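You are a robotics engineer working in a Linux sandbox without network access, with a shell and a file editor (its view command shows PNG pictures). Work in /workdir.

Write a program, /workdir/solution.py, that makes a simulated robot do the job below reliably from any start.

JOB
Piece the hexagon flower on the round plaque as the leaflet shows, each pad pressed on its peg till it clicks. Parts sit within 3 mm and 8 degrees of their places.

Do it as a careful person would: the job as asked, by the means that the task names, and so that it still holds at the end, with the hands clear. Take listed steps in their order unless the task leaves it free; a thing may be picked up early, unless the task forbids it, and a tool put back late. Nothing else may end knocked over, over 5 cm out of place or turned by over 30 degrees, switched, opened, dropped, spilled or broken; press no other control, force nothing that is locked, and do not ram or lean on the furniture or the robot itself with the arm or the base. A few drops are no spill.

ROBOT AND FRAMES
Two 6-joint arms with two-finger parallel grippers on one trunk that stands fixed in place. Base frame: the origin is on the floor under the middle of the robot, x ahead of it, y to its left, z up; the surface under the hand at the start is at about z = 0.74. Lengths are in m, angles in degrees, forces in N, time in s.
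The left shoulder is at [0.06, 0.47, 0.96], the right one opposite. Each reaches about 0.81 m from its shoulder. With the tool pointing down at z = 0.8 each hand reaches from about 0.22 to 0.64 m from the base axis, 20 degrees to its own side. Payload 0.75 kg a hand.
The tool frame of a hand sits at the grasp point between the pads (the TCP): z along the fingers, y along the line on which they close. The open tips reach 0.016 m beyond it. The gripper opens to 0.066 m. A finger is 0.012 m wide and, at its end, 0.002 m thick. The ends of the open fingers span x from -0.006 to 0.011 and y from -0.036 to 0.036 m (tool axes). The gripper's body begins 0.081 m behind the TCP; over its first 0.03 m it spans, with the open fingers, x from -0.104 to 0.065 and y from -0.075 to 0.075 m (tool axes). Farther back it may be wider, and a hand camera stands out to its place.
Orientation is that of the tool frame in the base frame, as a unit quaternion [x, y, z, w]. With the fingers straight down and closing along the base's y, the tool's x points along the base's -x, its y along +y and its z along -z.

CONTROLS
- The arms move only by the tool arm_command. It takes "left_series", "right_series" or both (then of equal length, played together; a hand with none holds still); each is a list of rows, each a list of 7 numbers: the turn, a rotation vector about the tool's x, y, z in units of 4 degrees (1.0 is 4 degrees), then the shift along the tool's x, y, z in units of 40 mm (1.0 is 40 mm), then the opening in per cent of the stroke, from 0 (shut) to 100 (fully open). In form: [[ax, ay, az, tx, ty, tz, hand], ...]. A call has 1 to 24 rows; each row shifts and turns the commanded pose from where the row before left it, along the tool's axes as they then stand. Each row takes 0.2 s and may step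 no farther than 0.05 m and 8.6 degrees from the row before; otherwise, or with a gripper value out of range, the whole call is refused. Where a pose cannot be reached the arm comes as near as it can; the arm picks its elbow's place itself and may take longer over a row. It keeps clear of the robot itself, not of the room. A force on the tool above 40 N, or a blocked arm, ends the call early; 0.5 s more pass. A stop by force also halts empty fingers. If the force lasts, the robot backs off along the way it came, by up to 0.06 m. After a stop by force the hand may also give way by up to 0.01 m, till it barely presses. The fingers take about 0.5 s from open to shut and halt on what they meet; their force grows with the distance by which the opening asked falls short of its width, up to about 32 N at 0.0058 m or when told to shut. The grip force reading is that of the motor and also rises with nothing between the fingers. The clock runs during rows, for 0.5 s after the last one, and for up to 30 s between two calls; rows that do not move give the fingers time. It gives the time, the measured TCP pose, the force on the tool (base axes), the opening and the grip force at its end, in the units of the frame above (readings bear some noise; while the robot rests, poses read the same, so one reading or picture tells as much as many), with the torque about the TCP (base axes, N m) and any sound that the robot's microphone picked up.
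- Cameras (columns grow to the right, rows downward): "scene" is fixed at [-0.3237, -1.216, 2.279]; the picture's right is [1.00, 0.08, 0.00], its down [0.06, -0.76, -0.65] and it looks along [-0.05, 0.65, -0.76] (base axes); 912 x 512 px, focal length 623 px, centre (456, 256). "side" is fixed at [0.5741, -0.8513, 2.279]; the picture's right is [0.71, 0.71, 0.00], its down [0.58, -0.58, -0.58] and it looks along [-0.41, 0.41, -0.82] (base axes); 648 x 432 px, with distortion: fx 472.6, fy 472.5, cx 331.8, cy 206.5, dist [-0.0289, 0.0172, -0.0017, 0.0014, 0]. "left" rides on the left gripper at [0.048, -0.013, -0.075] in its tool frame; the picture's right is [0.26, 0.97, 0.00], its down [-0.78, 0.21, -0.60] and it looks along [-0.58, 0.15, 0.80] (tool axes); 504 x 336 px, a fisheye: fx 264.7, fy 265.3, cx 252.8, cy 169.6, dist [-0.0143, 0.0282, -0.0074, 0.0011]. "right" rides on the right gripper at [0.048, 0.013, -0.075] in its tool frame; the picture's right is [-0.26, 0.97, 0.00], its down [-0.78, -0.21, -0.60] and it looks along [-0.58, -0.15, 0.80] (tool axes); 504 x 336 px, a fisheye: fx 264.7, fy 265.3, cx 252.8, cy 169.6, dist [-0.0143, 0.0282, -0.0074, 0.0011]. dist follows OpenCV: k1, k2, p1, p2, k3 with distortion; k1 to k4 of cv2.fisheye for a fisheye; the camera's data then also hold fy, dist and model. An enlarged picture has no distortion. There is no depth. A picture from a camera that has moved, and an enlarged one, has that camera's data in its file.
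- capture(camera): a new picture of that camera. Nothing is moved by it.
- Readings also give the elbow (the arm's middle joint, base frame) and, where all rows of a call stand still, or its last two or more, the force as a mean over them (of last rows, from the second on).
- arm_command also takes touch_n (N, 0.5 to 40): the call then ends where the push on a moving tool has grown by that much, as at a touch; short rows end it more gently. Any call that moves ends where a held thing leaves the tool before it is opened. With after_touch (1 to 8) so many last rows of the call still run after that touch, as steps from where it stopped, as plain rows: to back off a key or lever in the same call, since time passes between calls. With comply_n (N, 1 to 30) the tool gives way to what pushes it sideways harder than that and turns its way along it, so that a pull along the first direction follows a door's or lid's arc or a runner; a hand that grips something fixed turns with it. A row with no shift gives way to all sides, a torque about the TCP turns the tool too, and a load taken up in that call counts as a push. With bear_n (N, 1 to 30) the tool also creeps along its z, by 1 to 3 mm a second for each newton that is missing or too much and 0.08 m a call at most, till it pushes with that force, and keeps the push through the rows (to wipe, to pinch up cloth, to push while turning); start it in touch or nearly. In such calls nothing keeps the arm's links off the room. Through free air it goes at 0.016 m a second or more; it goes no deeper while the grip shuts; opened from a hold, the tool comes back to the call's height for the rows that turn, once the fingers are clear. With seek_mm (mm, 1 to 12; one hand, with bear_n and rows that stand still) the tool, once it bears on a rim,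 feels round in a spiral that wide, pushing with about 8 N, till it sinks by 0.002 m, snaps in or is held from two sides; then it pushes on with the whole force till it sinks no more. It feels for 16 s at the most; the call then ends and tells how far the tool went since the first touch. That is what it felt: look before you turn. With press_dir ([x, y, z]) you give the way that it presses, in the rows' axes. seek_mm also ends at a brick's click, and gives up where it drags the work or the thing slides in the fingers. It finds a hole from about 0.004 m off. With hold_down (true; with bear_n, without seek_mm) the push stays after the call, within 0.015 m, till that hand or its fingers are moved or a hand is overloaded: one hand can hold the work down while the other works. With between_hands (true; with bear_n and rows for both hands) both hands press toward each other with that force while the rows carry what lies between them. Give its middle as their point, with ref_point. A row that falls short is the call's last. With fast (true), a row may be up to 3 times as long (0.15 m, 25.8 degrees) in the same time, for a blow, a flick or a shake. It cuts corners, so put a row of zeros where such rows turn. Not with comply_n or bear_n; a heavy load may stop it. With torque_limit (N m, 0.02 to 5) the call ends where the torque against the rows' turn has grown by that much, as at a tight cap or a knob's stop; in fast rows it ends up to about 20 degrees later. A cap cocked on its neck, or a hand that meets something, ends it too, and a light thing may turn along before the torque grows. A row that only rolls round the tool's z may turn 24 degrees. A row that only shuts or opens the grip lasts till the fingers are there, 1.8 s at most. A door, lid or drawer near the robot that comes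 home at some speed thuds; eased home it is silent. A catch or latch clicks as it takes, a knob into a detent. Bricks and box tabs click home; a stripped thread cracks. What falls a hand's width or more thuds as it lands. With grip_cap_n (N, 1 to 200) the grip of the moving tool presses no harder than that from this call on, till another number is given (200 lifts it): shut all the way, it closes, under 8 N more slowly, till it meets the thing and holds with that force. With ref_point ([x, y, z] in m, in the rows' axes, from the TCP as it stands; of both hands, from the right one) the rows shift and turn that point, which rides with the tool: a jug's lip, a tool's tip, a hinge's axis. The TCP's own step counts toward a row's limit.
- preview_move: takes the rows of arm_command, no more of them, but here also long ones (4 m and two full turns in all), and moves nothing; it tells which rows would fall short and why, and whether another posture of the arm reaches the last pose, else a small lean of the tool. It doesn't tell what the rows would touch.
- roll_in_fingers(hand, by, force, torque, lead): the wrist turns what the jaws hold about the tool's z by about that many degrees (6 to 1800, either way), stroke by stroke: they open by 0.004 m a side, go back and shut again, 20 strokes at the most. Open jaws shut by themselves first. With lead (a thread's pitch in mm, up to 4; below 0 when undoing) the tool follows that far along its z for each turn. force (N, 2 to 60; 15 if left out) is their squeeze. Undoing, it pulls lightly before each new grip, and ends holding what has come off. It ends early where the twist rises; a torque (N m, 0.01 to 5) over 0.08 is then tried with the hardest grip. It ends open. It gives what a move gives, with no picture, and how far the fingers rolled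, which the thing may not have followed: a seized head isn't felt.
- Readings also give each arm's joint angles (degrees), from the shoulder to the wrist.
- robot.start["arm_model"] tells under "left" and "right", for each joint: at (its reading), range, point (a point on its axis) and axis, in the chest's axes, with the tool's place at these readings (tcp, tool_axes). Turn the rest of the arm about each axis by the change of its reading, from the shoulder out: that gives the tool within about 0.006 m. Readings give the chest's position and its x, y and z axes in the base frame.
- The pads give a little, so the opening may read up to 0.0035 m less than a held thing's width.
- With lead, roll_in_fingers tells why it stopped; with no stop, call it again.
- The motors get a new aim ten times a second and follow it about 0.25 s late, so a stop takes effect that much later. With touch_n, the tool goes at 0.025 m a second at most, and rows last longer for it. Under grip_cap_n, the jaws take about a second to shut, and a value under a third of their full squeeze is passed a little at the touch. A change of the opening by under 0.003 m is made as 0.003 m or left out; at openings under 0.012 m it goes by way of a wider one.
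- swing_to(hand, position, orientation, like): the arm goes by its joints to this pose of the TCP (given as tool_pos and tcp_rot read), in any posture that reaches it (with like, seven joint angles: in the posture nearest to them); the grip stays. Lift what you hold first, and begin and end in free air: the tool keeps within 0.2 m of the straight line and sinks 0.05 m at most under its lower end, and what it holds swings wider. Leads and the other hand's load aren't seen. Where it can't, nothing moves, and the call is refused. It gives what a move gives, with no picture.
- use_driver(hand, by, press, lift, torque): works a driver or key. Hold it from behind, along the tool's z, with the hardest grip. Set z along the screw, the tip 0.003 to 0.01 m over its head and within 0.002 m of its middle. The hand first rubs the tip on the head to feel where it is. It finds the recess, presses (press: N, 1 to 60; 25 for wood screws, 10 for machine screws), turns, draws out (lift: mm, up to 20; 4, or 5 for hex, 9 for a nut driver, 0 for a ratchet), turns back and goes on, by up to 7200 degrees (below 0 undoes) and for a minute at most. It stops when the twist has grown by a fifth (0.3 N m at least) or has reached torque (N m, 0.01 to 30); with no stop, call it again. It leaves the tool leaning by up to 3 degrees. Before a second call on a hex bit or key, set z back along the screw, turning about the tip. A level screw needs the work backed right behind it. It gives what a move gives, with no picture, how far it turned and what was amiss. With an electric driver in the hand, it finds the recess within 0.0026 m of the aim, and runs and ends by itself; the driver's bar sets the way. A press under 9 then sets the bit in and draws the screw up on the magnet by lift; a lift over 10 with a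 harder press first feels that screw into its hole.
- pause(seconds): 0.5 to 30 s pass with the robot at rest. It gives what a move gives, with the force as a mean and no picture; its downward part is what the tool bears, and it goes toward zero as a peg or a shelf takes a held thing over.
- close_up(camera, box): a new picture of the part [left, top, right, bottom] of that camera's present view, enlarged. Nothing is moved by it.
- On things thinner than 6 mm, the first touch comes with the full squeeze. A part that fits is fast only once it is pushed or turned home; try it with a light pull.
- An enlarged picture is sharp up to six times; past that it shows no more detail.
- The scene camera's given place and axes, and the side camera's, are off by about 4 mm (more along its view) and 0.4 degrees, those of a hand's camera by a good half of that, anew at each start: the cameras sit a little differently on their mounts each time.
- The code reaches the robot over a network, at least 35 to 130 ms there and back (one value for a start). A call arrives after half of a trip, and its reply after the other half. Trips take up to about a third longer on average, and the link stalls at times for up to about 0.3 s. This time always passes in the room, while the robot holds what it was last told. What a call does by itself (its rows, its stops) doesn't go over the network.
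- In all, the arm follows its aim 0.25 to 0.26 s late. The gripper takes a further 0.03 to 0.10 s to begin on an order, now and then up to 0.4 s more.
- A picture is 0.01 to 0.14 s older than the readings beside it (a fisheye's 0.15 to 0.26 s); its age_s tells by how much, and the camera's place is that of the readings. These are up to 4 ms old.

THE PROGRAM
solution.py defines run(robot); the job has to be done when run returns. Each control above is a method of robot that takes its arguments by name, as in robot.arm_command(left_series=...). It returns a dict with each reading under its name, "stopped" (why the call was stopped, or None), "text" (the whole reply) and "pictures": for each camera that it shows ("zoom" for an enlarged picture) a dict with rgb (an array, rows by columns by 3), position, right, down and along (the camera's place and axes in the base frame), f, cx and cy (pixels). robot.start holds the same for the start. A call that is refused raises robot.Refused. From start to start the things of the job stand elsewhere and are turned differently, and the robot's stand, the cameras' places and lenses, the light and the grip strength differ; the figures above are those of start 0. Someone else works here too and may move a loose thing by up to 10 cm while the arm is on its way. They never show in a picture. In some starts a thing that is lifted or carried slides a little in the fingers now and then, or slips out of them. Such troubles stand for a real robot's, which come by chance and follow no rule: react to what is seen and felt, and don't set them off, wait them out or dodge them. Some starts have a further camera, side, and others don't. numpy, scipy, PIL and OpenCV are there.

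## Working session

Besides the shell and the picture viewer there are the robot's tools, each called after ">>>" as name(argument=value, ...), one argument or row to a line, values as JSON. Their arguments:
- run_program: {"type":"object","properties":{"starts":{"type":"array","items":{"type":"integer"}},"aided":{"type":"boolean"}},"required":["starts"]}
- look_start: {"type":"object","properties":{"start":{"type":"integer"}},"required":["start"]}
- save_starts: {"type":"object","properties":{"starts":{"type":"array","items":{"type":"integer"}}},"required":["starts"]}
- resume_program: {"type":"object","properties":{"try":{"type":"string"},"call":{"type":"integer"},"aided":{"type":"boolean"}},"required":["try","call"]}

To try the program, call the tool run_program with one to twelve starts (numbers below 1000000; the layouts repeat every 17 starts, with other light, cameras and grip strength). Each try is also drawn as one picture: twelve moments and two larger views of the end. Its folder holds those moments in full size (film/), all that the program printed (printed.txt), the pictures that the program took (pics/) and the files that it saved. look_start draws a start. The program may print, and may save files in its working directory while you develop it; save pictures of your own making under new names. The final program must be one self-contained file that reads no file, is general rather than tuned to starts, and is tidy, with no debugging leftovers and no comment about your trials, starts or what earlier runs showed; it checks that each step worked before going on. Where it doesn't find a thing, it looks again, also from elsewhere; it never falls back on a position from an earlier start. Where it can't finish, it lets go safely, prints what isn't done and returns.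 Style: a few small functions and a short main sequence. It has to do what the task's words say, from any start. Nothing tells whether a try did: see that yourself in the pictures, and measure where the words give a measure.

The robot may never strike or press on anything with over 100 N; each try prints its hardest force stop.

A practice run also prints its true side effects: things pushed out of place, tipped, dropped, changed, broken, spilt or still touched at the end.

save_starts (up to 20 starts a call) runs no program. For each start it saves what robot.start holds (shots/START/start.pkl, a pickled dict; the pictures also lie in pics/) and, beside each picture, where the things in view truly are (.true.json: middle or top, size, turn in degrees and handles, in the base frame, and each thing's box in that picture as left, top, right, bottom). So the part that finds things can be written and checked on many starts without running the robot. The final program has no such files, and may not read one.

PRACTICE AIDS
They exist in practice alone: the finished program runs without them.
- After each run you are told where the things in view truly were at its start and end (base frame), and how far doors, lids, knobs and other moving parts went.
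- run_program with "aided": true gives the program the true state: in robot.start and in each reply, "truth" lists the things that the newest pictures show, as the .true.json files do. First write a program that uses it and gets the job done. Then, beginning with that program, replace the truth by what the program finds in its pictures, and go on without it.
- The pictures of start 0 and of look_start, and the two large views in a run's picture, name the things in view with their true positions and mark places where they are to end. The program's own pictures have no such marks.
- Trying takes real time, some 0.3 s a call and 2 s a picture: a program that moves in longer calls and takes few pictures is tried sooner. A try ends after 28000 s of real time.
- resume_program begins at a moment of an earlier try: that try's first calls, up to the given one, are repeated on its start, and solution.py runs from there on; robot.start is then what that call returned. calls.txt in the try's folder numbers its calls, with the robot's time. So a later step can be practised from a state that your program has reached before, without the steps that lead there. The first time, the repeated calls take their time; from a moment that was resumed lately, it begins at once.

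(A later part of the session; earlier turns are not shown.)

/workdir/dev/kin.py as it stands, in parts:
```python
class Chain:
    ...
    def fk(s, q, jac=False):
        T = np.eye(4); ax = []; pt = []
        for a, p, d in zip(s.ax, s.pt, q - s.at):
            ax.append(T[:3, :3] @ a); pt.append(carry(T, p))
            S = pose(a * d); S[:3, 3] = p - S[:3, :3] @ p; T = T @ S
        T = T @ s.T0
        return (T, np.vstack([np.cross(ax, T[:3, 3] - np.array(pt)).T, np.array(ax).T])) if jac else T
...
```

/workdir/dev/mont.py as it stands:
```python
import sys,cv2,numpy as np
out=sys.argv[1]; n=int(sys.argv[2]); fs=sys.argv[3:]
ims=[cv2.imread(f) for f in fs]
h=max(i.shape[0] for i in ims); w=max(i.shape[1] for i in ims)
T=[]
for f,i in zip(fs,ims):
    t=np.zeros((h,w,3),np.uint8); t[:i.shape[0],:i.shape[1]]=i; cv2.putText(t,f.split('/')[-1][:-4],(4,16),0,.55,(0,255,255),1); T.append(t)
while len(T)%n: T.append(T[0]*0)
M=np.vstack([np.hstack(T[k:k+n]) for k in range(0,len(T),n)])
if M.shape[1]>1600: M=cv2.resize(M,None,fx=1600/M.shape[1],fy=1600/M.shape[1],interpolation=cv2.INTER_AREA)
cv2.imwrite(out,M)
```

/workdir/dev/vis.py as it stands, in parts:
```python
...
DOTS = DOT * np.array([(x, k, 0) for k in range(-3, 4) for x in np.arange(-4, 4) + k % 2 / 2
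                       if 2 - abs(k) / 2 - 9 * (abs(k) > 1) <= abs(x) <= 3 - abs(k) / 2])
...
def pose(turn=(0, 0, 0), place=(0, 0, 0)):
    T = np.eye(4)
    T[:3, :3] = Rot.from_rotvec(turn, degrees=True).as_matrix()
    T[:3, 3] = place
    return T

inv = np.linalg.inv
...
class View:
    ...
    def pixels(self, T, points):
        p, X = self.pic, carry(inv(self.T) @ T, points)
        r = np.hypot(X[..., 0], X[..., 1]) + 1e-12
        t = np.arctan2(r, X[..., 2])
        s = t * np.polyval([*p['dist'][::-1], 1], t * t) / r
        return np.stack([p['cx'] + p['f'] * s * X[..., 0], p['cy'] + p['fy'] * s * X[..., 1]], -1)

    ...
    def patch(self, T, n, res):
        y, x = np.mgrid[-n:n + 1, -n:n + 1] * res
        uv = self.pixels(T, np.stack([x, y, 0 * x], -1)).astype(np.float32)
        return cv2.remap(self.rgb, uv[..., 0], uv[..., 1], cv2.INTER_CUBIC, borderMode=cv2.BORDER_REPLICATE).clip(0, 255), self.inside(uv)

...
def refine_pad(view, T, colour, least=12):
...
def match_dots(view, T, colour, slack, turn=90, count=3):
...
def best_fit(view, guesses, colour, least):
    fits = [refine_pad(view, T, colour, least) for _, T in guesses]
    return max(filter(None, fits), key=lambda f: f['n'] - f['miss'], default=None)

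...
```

```bash
cd /workdir
cat dev/e3.py | head -60; python3 -c "
import pickle
l=pickle.load(open('runs/005_start2/log.pkl','rb')); print(type(l),len(l)); print(l[0].keys() if isinstance(l[0],dict) else l[0])"; head -c 1500 runs/007_start2/calls.txt; nproc; free -g
```

```text
def run(robot):
    Arm.show=lambda s,t='':None
    L=Arm(robot,'left'); R=Arm(robot,'right')
    tr=robot.start['truth']; pl=np.array(tr[0]['centre'])
    R.go([.25,-.3,1.0],tool())
    K=Chain(robot.start['arm_model']['left'],np.array(robot.start['chest position']))
    yaw=np.degrees(np.arctan2(pl[1]-.47,pl[0]-.06))
    L.go([pl[0],pl[1],.9],tool(yaw,5)); L.go([pl[0],pl[1],.82],tool(yaw,5))
    q0=K.ik(Tof(L.cp,L.cR),L.q[K.use]); print(q0,L.q)
    log=[]
    def goq(qs,tag,shot=False):
        rows=[]
        for q in qs:
            T=K.fk(q); rows+=L.rows(T[:3,3],T[:3,:3])
        r=L.send(rows); qr=K.ik(Tof(L.p,L.R),q)
        pic=robot.capture(camera='left')['pictures']['left'] if shot else None
        log.append(dict(tag=tag,qc=q,qr=qr,q=L.q,p=L.p,R=L.R,F=L.F,M=r['left_torque'],pic=pic))
        print(tag,'cmd',(q-q0).round(2),'read-cmd',(qr-q).round(2),'mm',((L.p-L.cp)*1e3).round(1))
    S=np.array([1,-1,1,1,1,1.])
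    for amp in (3,1.5):
      for n in (1,4):
        for sg in (1,-1):
            goq([q0+sg*S*amp]*2+[q0+sg*S*amp*(1-(i+1)/n) for i in range(n)],f'from {sg*amp} n{n}',True)
    for sg in (1,-1):
        for k in range(1,13): goq([q0+sg*S*.15*k],f'creep{sg}',k%3==0)
        for k in range(11,-1,-1): goq([q0+sg*S*.15*k],f'back{sg}',k%3==0)
    for sg in (1,-1):
        goq([q0+sg*S*a for a in (1.5,-1.3,1.1,-.9,.75,-.6,.45,-.3,0)],'dither',True)
        goq([q0+sg*S*a for a in (1.5,-1.3,1.1,-.9,.75,-.6,.45,-.3,0) for _ in (0,1)],'dither2',True)
    pickle.dump(dict(log=log,model=robot.start['arm_model'],pl=tr[0]),open('log.pkl','wb'))
<class 'dict'> 3
1 2.3 s arm_command
2 3.6 s arm_command
3 5.3 s arm_command
4 6.1 s arm_command
5 6.1 s capture
6 8.2 s arm_command
7 8.9 s arm_command
8 9.7 s arm_command
9 10.4 s arm_command
10 10.5 s capture
11 12.4 s arm_command
12 13.2 s arm_command
13 14.1 s arm_command
14 15.1 s arm_command
15 15.8 s arm_command
16 16.6 s arm_command
17 17.3 s arm_command
18 18.1 s arm_command
19 18.8 s arm_command
20 18.9 s capture
21 20.5 s arm_command
22 21.4 s arm_command
23 22.1 s arm_command
24 22.2 s capture
25 24.4 s arm_command
26 25.2 s arm_command
27 25.2 s capture
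28 27.2 s arm_command
29 28.2 s arm_command
30 28.9 s arm_command
31 29.7 s arm_command
32 30.4 s arm_command
33 31.2 s arm_command
34 31.9 s arm_command
35 32.0 s capture
36 33.6 s arm_command
37 34.8 s arm_command
38 35.7 s arm_command
39 36.5 s arm_command
40 37.2 s arm_command
41 38.2 s arm_command
42 38.9 s arm_command
43 39.0 s capture
44 40.2 s arm_command
45 41.0 s arm_command
46 41.0 s capture
47 42.1 s arm_command
48 42.8 s arm_command
49 42.9 s capture
50 44.0 s arm_command
51 44.7 s arm_command
52 44.8 s capture
53 45.8 s arm_command
54 46.6 s arm_command
55 46.6 s capture
56 47.9 s arm_command
57 48.6 s arm_command
58 48.7 s capture
59 49.9 s arm_command
60 50.7 s arm_command
61 50.7 s capture
62 52.0 s arm_command
63 52.7 s arm_command
64 52.7 s capture
65 54.0 s arm_command
66 54.7 s arm_command
67 54.8 s capture
68 55.8 s arm_command
69 57.0 s arm_command
70 57.9 s arm_command
71 58.6 s arm_command
72 58.7 s captu2
               total        used        free      shared  buff/cache   available
Mem:               3           0           3           0           0           3
Swap:              0           0           0Traceback (most recent call last):
  File "<string>", line 3, in <module>
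    l=pickle.load(open('runs/005_start2/log.pkl','rb')); print(type(l),len(l)); print(l[0].keys() if isinstance(l[0],dict) else l[0])
                                                                                                                ~^^^
KeyError: 0
```

```bash
cd /workdir && python3 dev/mont.py v/a.png 3 runs/007_start2/05plq.png runs/007_start2/06plq.png runs/007_start2/16after.png runs/007_start2/33pad.png runs/007_start2/38plq.png runs/007_start2/48after.png; ls runs/004_start13
```

```text
calls.txt
film
film.png
lp00.pkl
lp00.png
lp01.pkl
lp01.png
lp10.pkl
lp10.png
lp11.pkl
lp11.png
lp20.pkl
lp20.png
lp21.pkl
lp21.png
ls0.pkl
ls0.png
ls1.pkl
ls1.png
pics
printed.txt
q0.pkl
q0.png
q1.pkl
q1.png
q2.pkl
q2.png
q3.pkl
q3.png
rp00.pkl
rp00.png
rp01.pkl
rp01.png
rp10.pkl
rp10.png
rp11.pkl
rp11.png
rp20.pkl
rp20.png
rp21.pkl
rp21.png
rs0.pkl
rs0.png
rs1.pkl
rs1.png
solution.py
```

View /workdir/v/a.png

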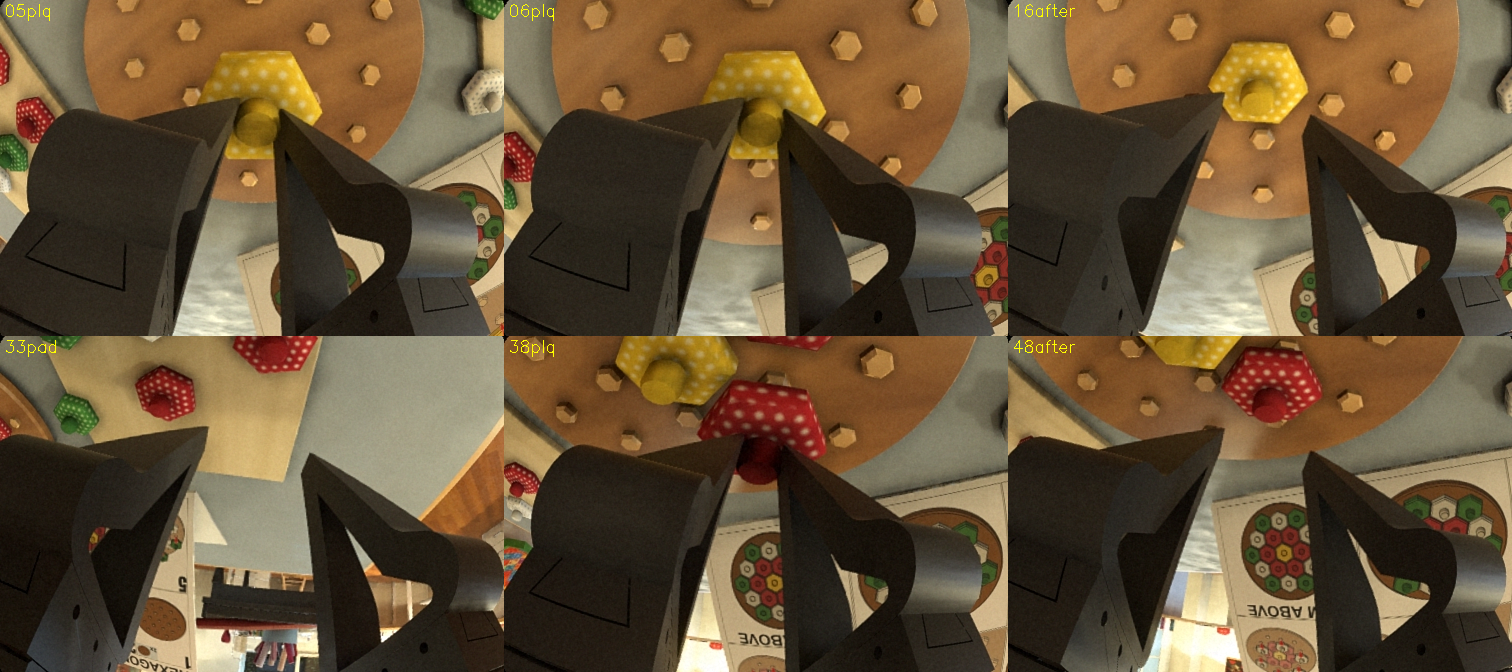

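```bash
cd /workdir && cat > /tmp/k.py <<'E'
import pickle
exec(open('dev/vis.py').read()); exec(open('dev/kin.py').read())
np.set_printoptions(precision=2,suppress=True,linewidth=200)
d=pickle.load(open('runs/005_start2/log.pkl','rb')); K=Chain(d['model']['left'],np.array([0,0,.96]))
E=[];Tq=[]
for l in d['log']:
    T,J=K.fk(l['qr'],True); Tq.append(J.T@np.r_[l['F'],l['M']]); E.append(np.radians(l['qc']-l['qr']))
E=np.array(E);Tq=np.array(Tq)
for j in range(6):
    p=np.polyfit(E[:,j],Tq[:,j],1); print(j,p,np.std(Tq[:,j]-np.polyval(p,E[:,j])).round(3),np.degrees([E[:,j].min(),E[:,j].max()]))
print(K.range,K.at)
E
python3 /tmp/k.py
```

```text
0 [-42.08   0.16] 0.24 [-0.29  0.66]
1 [12.44  0.54] 0.43 [-1.72  0.3 ]
2 [-358.02    0.93] 1.458 [-0.63  1.3 ]
3 [-45.9    0.47] 0.195 [0.13 1.05]
4 [-290.28   -1.42] 1.66 [-0.72  0.15]
5 [-20.28  -0.07] 0.089 [-0.84  0.45]
[[-175.  175.]
 [-104.   70.]
 [   2.  178.]
 [-175.  175.]
 [-105.  126.]
 [-175.  175.]] [ 19.31   0.47 104.16  -0.05  76.56  19.14]
```

```bash
cd /workdir && ls shots/0 shots/0/pics && python3 - <<'E'
import pickle,cv2,numpy as np
ims=[]
for s in range(17):
    d=pickle.load(open(f'shots/{s}/start.pkl','rb')); p=d['pictures']['scene']
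    R=np.c_[p['right'],p['down'],p['along']]
    y,x=np.mgrid[0:260,0:480]
    W=np.stack([0.8-y*0.0028,0.74-x*0.0028,0*x+.75],-1)
    X=(W-p['position'])@R
    u=p['cx']+p['f']*X[...,0]/X[...,2]; v=p['cy']+p['f']*X[...,1]/X[...,2]
    im=cv2.remap(p['rgb'],u.astype('f4'),v.astype('f4'),cv2.INTER_CUBIC)[...,::-1].copy()
    cv2.putText(im,str(s),(5,20),0,.7,(0,255,255),2); ims.append(im)
ims+= [ims[0]*0]*3
cv2.imwrite('v/a.png',np.vstack([np.hstack(ims[i:i+4]) for i in range(0,20,4)]))
E
```

```text
shots/0:
pics
start.pkl

shots/0/pics:
000_left.json
000_left.png
000_left.true.json
000_right.json
000_right.png
000_right.true.json
000_scene.json
000_scene.png
000_scene.true.json
000_side.json
000_side.png
000_side.true.json
```

View /workdir/v/a.png

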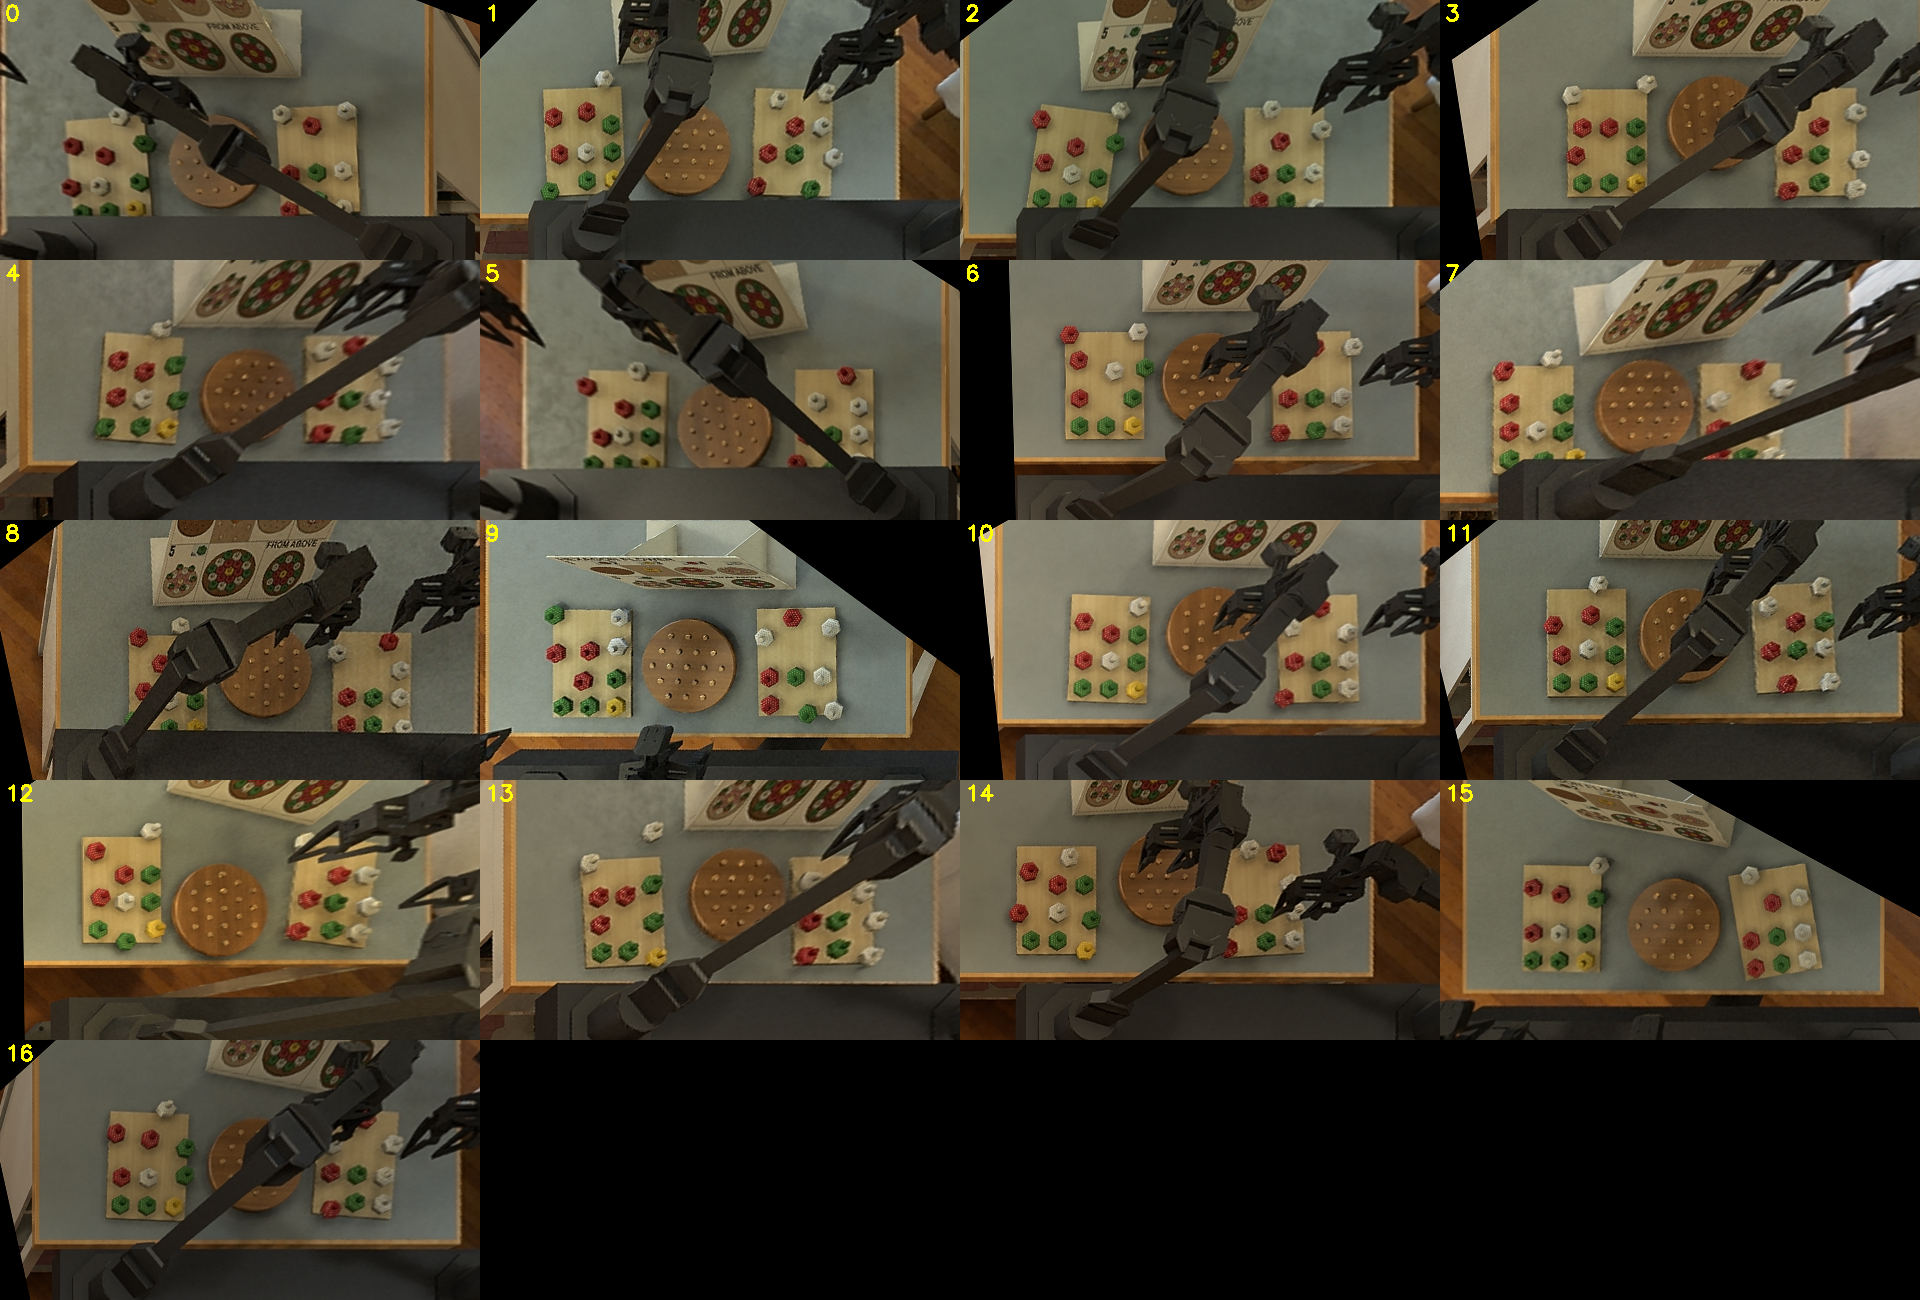

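```bash
cd /workdir && python3 - <<'E'
import pickle,cv2,numpy as np
from scipy.spatial.transform import Rotation as Rot
ims=[]
for s in (0,9,12,15,7,4):
    d=pickle.load(open(f'shots/{s}/start.pkl','rb'))
    p=d['pictures']['scene']; R=np.c_[p['right'],p['down'],p['along']]
    im=cv2.resize(p['rgb'][...,::-1],None,fx=3,fy=3,interpolation=cv2.INTER_CUBIC)
    def px(W):
        X=(np.array(W)-p['position'])@R; return 3*np.stack([p['cx']+p['f']*X[...,0]/X[...,2],p['cy']+p['f']*X[...,1]/X[...,2]],-1)
    for side in ('left','right'):
        Q=Rot.from_quat(d[side+'_tcp_rot']).as_matrix(); c=np.array(d[side+'_tool_pos'])
        b=np.array([(-.104,-.075,-.081),(-.104,.075,-.081),(.065,.075,-.081),(.065,-.075,-.081)])@Q.T+c
        cv2.polylines(im,[px(b).astype(np.int32)],True,(0,255,255),1); cv2.circle(im,tuple(px(c).astype(int)),3,(0,0,255),-1)
    u,v=px([.5,.05,.92]).astype(int); im=cv2.copyMakeBorder(im,400,400,400,400,0)[v+400-330:v+400+330,u+400-330:u+400+330]
    im=(255*(im/255)**.65).astype(np.uint8); cv2.putText(im,str(s),(5,20),0,.7,(0,255,255),2); ims.append(im)
cv2.imwrite('v/a.png',np.vstack([np.hstack(ims[i:i+3]) for i in (0,3)]))
E
```

```text
(no output)
```

View /workdir/v/a.png

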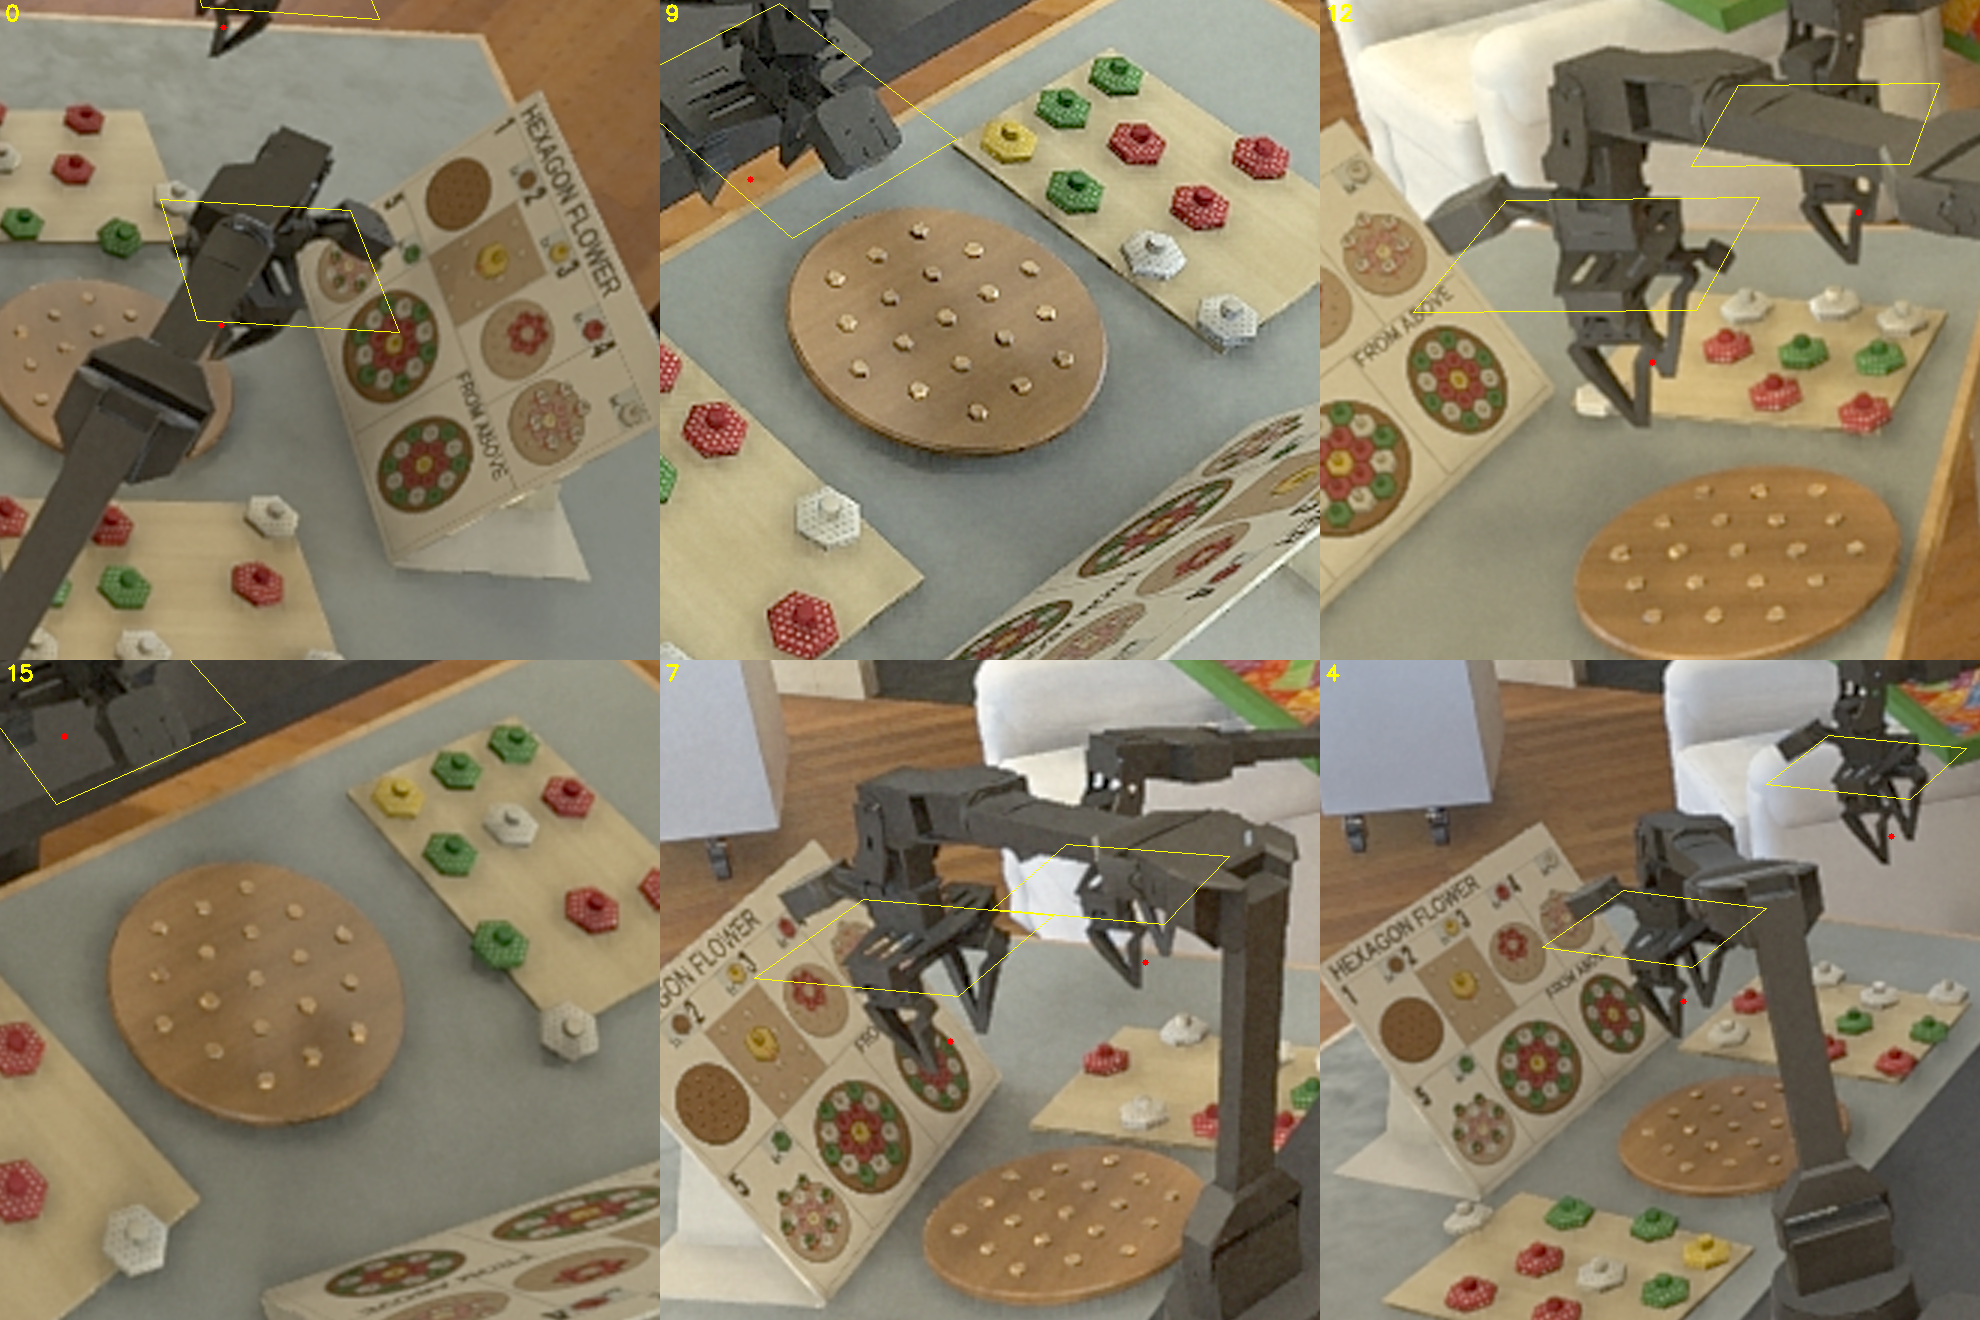

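```bash
cd /workdir
python3 - <<'E'
import json,glob,numpy as np
for s in range(17):
    P={}
    for f in glob.glob(f'shots/{s}/pics/*.true.json'):
        d=json.load(open(f)); d=d if isinstance(d,list) else d.get('things',d)
        for t in d: P[tuple(np.round(t['centre'],3))]=t['name']
    print(s,len(P),end='; ')
print(d[1])
E
```

```text
0 16; 1 16; 2 16; 3 16; 4 16; 5 16; 6 16; 7 16; 8 16; 9 16; 10 16; 11 16; 12 16; 13 16; 14 16; 15 16; 16 16; {'name': 'hexagon pad', 'centre': [0.337, 0.258, 0.761], 'size': [0.046, 0.053, 0.026], 'yaw': -92.0, 'tilt': 0, 'foot_top_z': [0.748, 0.773], 'box': [328, 75, 371, 116]}
```

```bash
cd /workdir && cat >> /tmp/k.py <<'E'
for l,e,t in list(zip(d['log'],E,Tq))[6:56:2]:
    print(l['tag'][:8].ljust(8),np.degrees(e),np.array(l['F']),np.array(l['M']),t)
E
python3 /tmp/k.py | tail -25
```

```text
from 1.5 [-0.29  0.22 -0.63  0.56 -0.16 -0.52] [-9.1  7.3  1.7] [0.02 0.15 0.21] [0.56 0.95 3.91 0.47 2.39 0.22]
creep1   [ 0.36 -1.26  0.7   0.5  -0.17 -0.15] [ 9.4 -8.2 -4.2] [ 0.04 -0.06  0.  ] [-0.54  0.16 -3.48 -0.25 -2.43 -0.  ]
creep1   [ 0.56 -1.32  0.62  0.45 -0.11  0.16] [ 6.  -6.  -3.6] [-0.04 -0.11 -0.06] [-0.05  0.35 -2.29 -0.11 -1.75 -0.06]
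creep1   [ 0.45 -1.13  0.27  0.79  0.1   0.28] [10.9 -9.5 -4.7] [ 0.12  0.03 -0.15] [-0.55  0.21 -3.98 -0.37 -2.7  -0.15]
creep1   [ 0.38 -1.22  0.54  0.96 -0.1  -0.22] [ 8.9 -8.5 -4.9] [-0.01 -0.12 -0.15] [-0.22  0.43 -3.35 -0.28 -2.48 -0.15]
creep1   [ 0.4  -1.13  0.4   0.97 -0.01  0.07] [ 9.2 -8.7 -4.6] [-0.03 -0.14 -0.18] [-0.27  0.21 -3.59 -0.32 -2.59 -0.18]
creep1   [ 0.44 -1.12  0.33  1.05 -0.06 -0.24] [ 9.9 -9.4 -3.6] [ 0.07  0.01 -0.19] [-0.32 -0.22 -4.04 -0.3  -2.63 -0.19]
back1    [ 0.3  -1.09  0.27  0.69 -0.14 -0.31] [ 5.8 -6.1 -4.7] [ 0.11  0.06 -0.05] [-0.08  1.09 -1.78 -0.09 -1.52 -0.05]
back1    [ 0.03 -0.73 -0.07  0.41  0.15 -0.18] [ 1.6 -3.  -1.9] [-0.02  0.07  0.13] [ 0.24  0.44 -0.7   0.26 -0.61  0.13]
back1    [-0.06 -0.5  -0.17  0.48 -0.17 -0.49] [-1.2 -0.1 -1.5] [0.07 0.13 0.18] [0.26 0.94 0.8  0.29 0.3  0.18]
back1    [-0.16 -0.07 -0.45  0.58 -0.14 -0.46] [-8.3  6.5  1. ] [0.   0.08 0.17] [0.65 1.05 3.62 0.42 2.11 0.17]
back1    [-0.07 -0.02 -0.08  0.3  -0.5  -0.5 ] [-5.2  4.6  1.7] [0.05 0.2  0.19] [0.14 0.34 2.25 0.31 1.53 0.2 ]
back1    [-0.21  0.18 -0.35  0.56  0.05 -0.35] [-4.4  4.5  1.7] [0.   0.09 0.13] [-0.06  0.14  1.91  0.15  1.29  0.13]
creep-1  [-0.04 -0.01 -0.15  0.3  -0.4  -0.45] [-9.4  8.6  1.1] [-0.08 -0.08  0.14] [0.28 1.16 4.25 0.23 2.4  0.14]
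creep-1  [-0.13 -0.01  0.04  0.26 -0.36 -0.44] [-4.6  3.7  1.6] [0.07 0.06 0.15] [0.21 0.16 1.8  0.2  1.23 0.15]
creep-1  [-0.23  0.16 -0.27  0.53 -0.59 -0.73] [-8.2  7.3  2. ] [0.04 0.13 0.16] [0.21 0.73 3.59 0.29 2.26 0.16]
creep-1  [-0.02  0.05 -0.    0.3  -0.72  0.05] [-8.9  7.9  1.6] [-0.04  0.    0.07] [0.29 0.91 3.87 0.21 2.3  0.07]
creep-1  [-0.17  0.14 -0.3   0.49 -0.48 -0.39] [-8.4  7.4  2.9] [0.02 0.09 0.14] [0.19 0.3  3.38 0.26 2.24 0.14]
creep-1  [-0.18  0.17 -0.2   0.62 -0.31 -0.51] [-4.   3.5  2.5] [0.03 0.15 0.06] [ 0.09 -0.32  1.38  0.17  1.12  0.06]
back-1   [-0.01  0.1  -0.22  0.8  -0.15 -0.56] [-4.8  3.3  2. ] [0.03 0.08 0.03] [ 0.45 -0.06  1.62  0.22  1.16  0.03]
back-1   [ 0.28 -0.21  0.13  0.69 -0.37 -0.28] [-1.7  2.1 -0.4] [0.08 0.05 0.05] [-0.2   0.68  1.18 -0.02  0.64  0.04]
back-1   [ 0.4  -0.47  0.36  0.84 -0.37  0.04] [ 5.1 -3.2 -0.3] [ 0.06 -0.01 -0.14] [-0.49 -0.67 -2.03 -0.35 -1.12 -0.14]
back-1   [ 0.48 -0.76  0.45  0.81 -0.26  0.17] [ 5.2 -3.4 -2.7] [-0.05 -0.13 -0.18] [-0.43  0.28 -1.63 -0.36 -1.28 -0.18]
back-1   [ 0.65 -1.1   0.58  0.32 -0.1   0.45] [ 8.5 -8.7 -4.2] [-0.01 -0.11 -0.12] [ 0.15  0.12 -3.44 -0.13 -2.44 -0.12]
back-1   [ 0.66 -1.33  0.64  0.33 -0.26  0.33] [ 6.  -5.8 -4.1] [-0.04 -0.11 -0.18] [ 0.06  0.6  -2.1  -0.19 -1.71 -0.18]
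```

```bash
cd /workdir
cat > /tmp/h.py <<'E'
import pickle
exec(open('dev/vis.py').read())
np.set_printoptions(precision=1,suppress=True,linewidth=200)
ims=[]
for name,H,col in (('04held',pose(place=(.0023,.0004,.0181))@pose((0,180,0))@pose((0,0,-14.6)),'yellow'),('35pre',None,'red'),('36held',None,'red')):
    d=pickle.load(open(f'runs/007_start2/{name}.pkl','rb')); v=View(d['pic'],d['T'])
    if H is None: H=pose(place=(.0031,.0,.0193))@pose((0,-25,0))@pose((0,180,0))@pose((0,0,41.3))
    best=None
    T=d['at']@H
    g=match_dots(v,T,col,8,90,6)
    print(name,len(DOTS))
    for s,G in g:
        r=refine_pad(v,G,col,7); print('  ',round(s,2),(inv(d['at'])@G)[:3,3]*1e3,r and (r['n'],round(r['miss'],2),(inv(d['at'])@r['T'])[:3,3]*1e3))
    r=best_fit(v,g,col,7)
    im=cv2.resize(v.pic['rgb'][0:170,150:370,::-1],None,fx=3,fy=3,interpolation=cv2.INTER_CUBIC); im=(255*(im/255)**.7).astype('u1')
    rect=cv2.resize(v.patch(r['T'],85,.0004)[0][...,::-1].astype('u1'),(660,660)); 
    for p in v.pixels(r['T'],DOTS): cv2.circle(im,tuple(((p-[150,0]+.5)*3).astype(int)),2,(255,0,0),-1)
    for p in DOTS: cv2.circle(rect,tuple((p[:2]/.0004*660/171+330).astype(int)),2,(255,0,0),-1)
    ims.append(np.vstack([im,rect]))
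cv2.imwrite('v/a.png',np.hstack(ims))
E
python3 /tmp/h.py
```

```text
04held 30
   0.88 [ 2.6 -0.6 18.1] (np.int64(12), np.float64(0.25), array([ 2.3,  0.4, 18.2]))
   0.7 [10.8 -4.6 18.1] None
   0.69 [-3.   1.1 18.1] None
   0.65 [ 6.5 -3.7 18.1] (np.int64(8), np.float64(0.16), array([ 6.9, -4.8, 18.5]))
   0.65 [ 2.1 -2.8 18.1] (np.int64(7), np.float64(0.49), array([ 4. , -1.3, 15.3]))
   0.65 [-4.4 -5.5 18.1] None
35pre 30
   0.68 [ 4.4  0.1 19.9] None
   0.68 [-0.6 -3.1 17.6] None
   0.61 [ 3.5 -7.1 19.5] None
   0.55 [ 0.3  4.1 18. ] None
   0.51 [-2.7  0.3 16.6] None
   0.5 [ 4.5 -2.7 20. ] NoneTraceback (most recent call last):
  File "/tmp/h.py", line 16, in <module>
    rect=cv2.resize(v.patch(r['T'],85,.0004)[0][...,::-1].astype('u1'),(660,660));
                            ~^^^^^
TypeError: 'NoneType' object is not subscriptable
```

View /workdir/v/a.png

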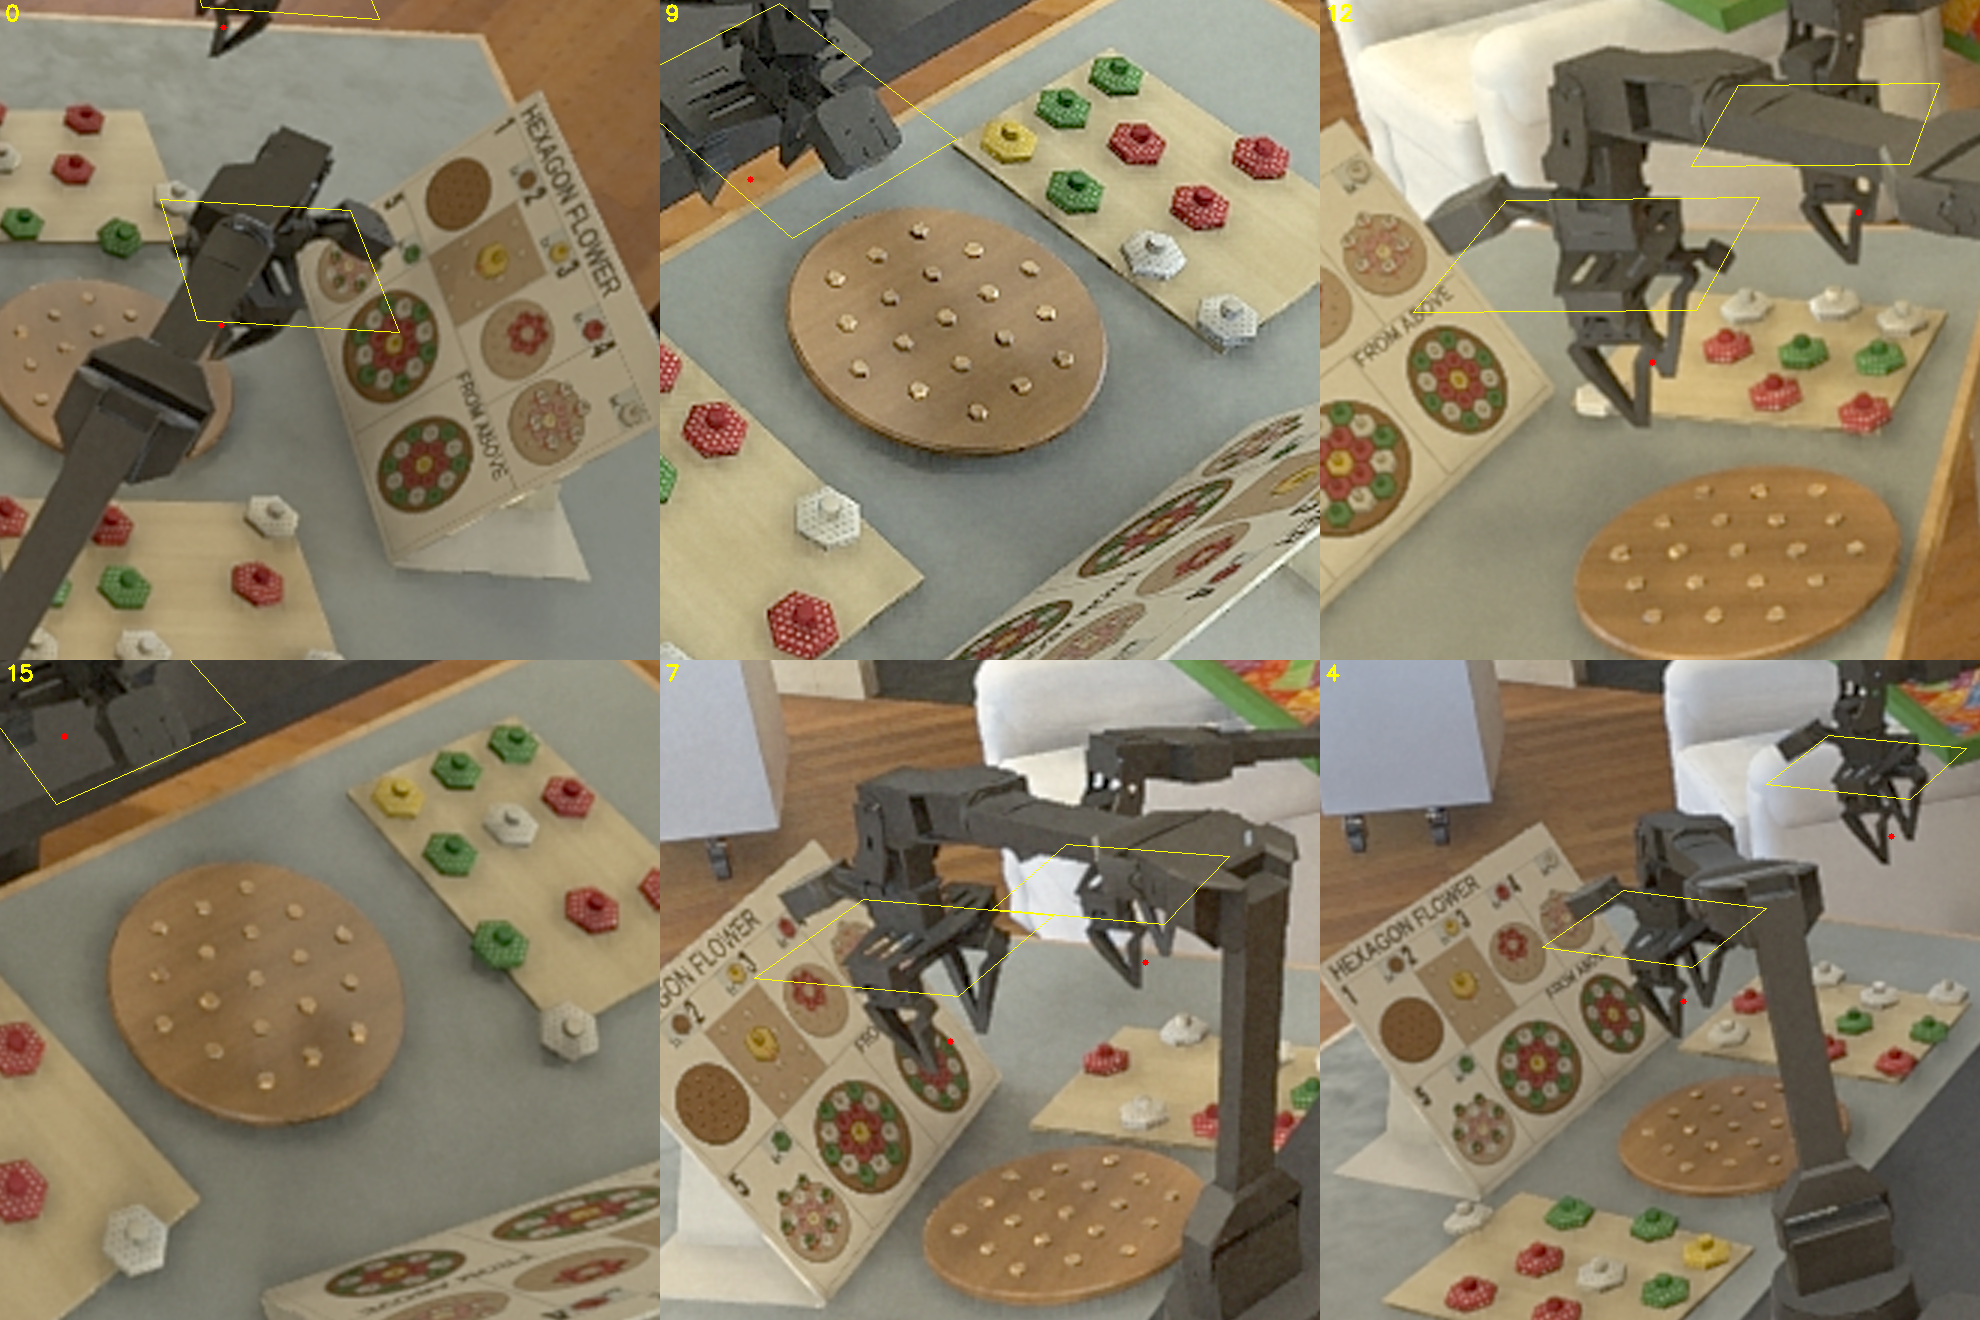

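```bash
cd /workdir && sed -i 's/pose((0,-25,0))/pose((0,25,0))/' /tmp/h.py && python3 /tmp/h.py
```

```text
04held 30
   0.88 [ 2.6 -0.6 18.1] (np.int64(12), np.float64(0.25), array([ 2.3,  0.4, 18.2]))
   0.7 [10.8 -4.6 18.1] None
   0.69 [-3.   1.1 18.1] None
   0.65 [ 6.5 -3.7 18.1] (np.int64(8), np.float64(0.16), array([ 6.9, -4.8, 18.5]))
   0.65 [ 2.1 -2.8 18.1] (np.int64(7), np.float64(0.49), array([ 4. , -1.3, 15.3]))
   0.65 [-4.4 -5.5 18.1] None
35pre 30
   1.03 [ 3.7  0.8 19. ] (np.int64(15), np.float64(0.32), array([ 3.3,  0.7, 19.5]))
   0.95 [ 7.8 -3.2 17.1] (np.int64(17), np.float64(0.51), array([ 7.6, -3.2, 17.4]))
   0.89 [ 9.3  3.3 16.4] (np.int64(12), np.float64(0.25), array([ 9. ,  3.6, 16.7]))
   0.89 [-2.5 -2.5 21.9] (np.int64(11), np.float64(0.21), array([-2.5, -2.2, 21.6]))
   0.88 [ 2.2 -5.7 19.7] (np.int64(12), np.float64(0.3), array([ 1.9, -6.1, 19.6]))
   0.82 [11.5 -1.5 15.4] None
36held 30
   0.73 [ 2.5 -0.8 19.6] (np.int64(10), np.float64(0.2), array([ 3.1,  0.1, 19. ]))
   0.69 [10.3 -1.6 16. ] None
   0.68 [ 7.8 -3.2 17.1] (np.int64(10), np.float64(0.37), array([ 7.6, -3.8, 17. ]))
   0.68 [ 5.6 -9.  18.2] (np.int64(8), np.float64(0.45), array([ 8.1, -9.4, 14.3]))
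   0.65 [ 9.3  3.3 16.4] (np.int64(12), np.float64(0.3), array([ 8.9,  3.1, 16.5]))
   0.64 [ 2.3  3.5 19.7] (np.int64(10), np.float64(0.37), array([ 6.4, -0.1, 11.7]))
```

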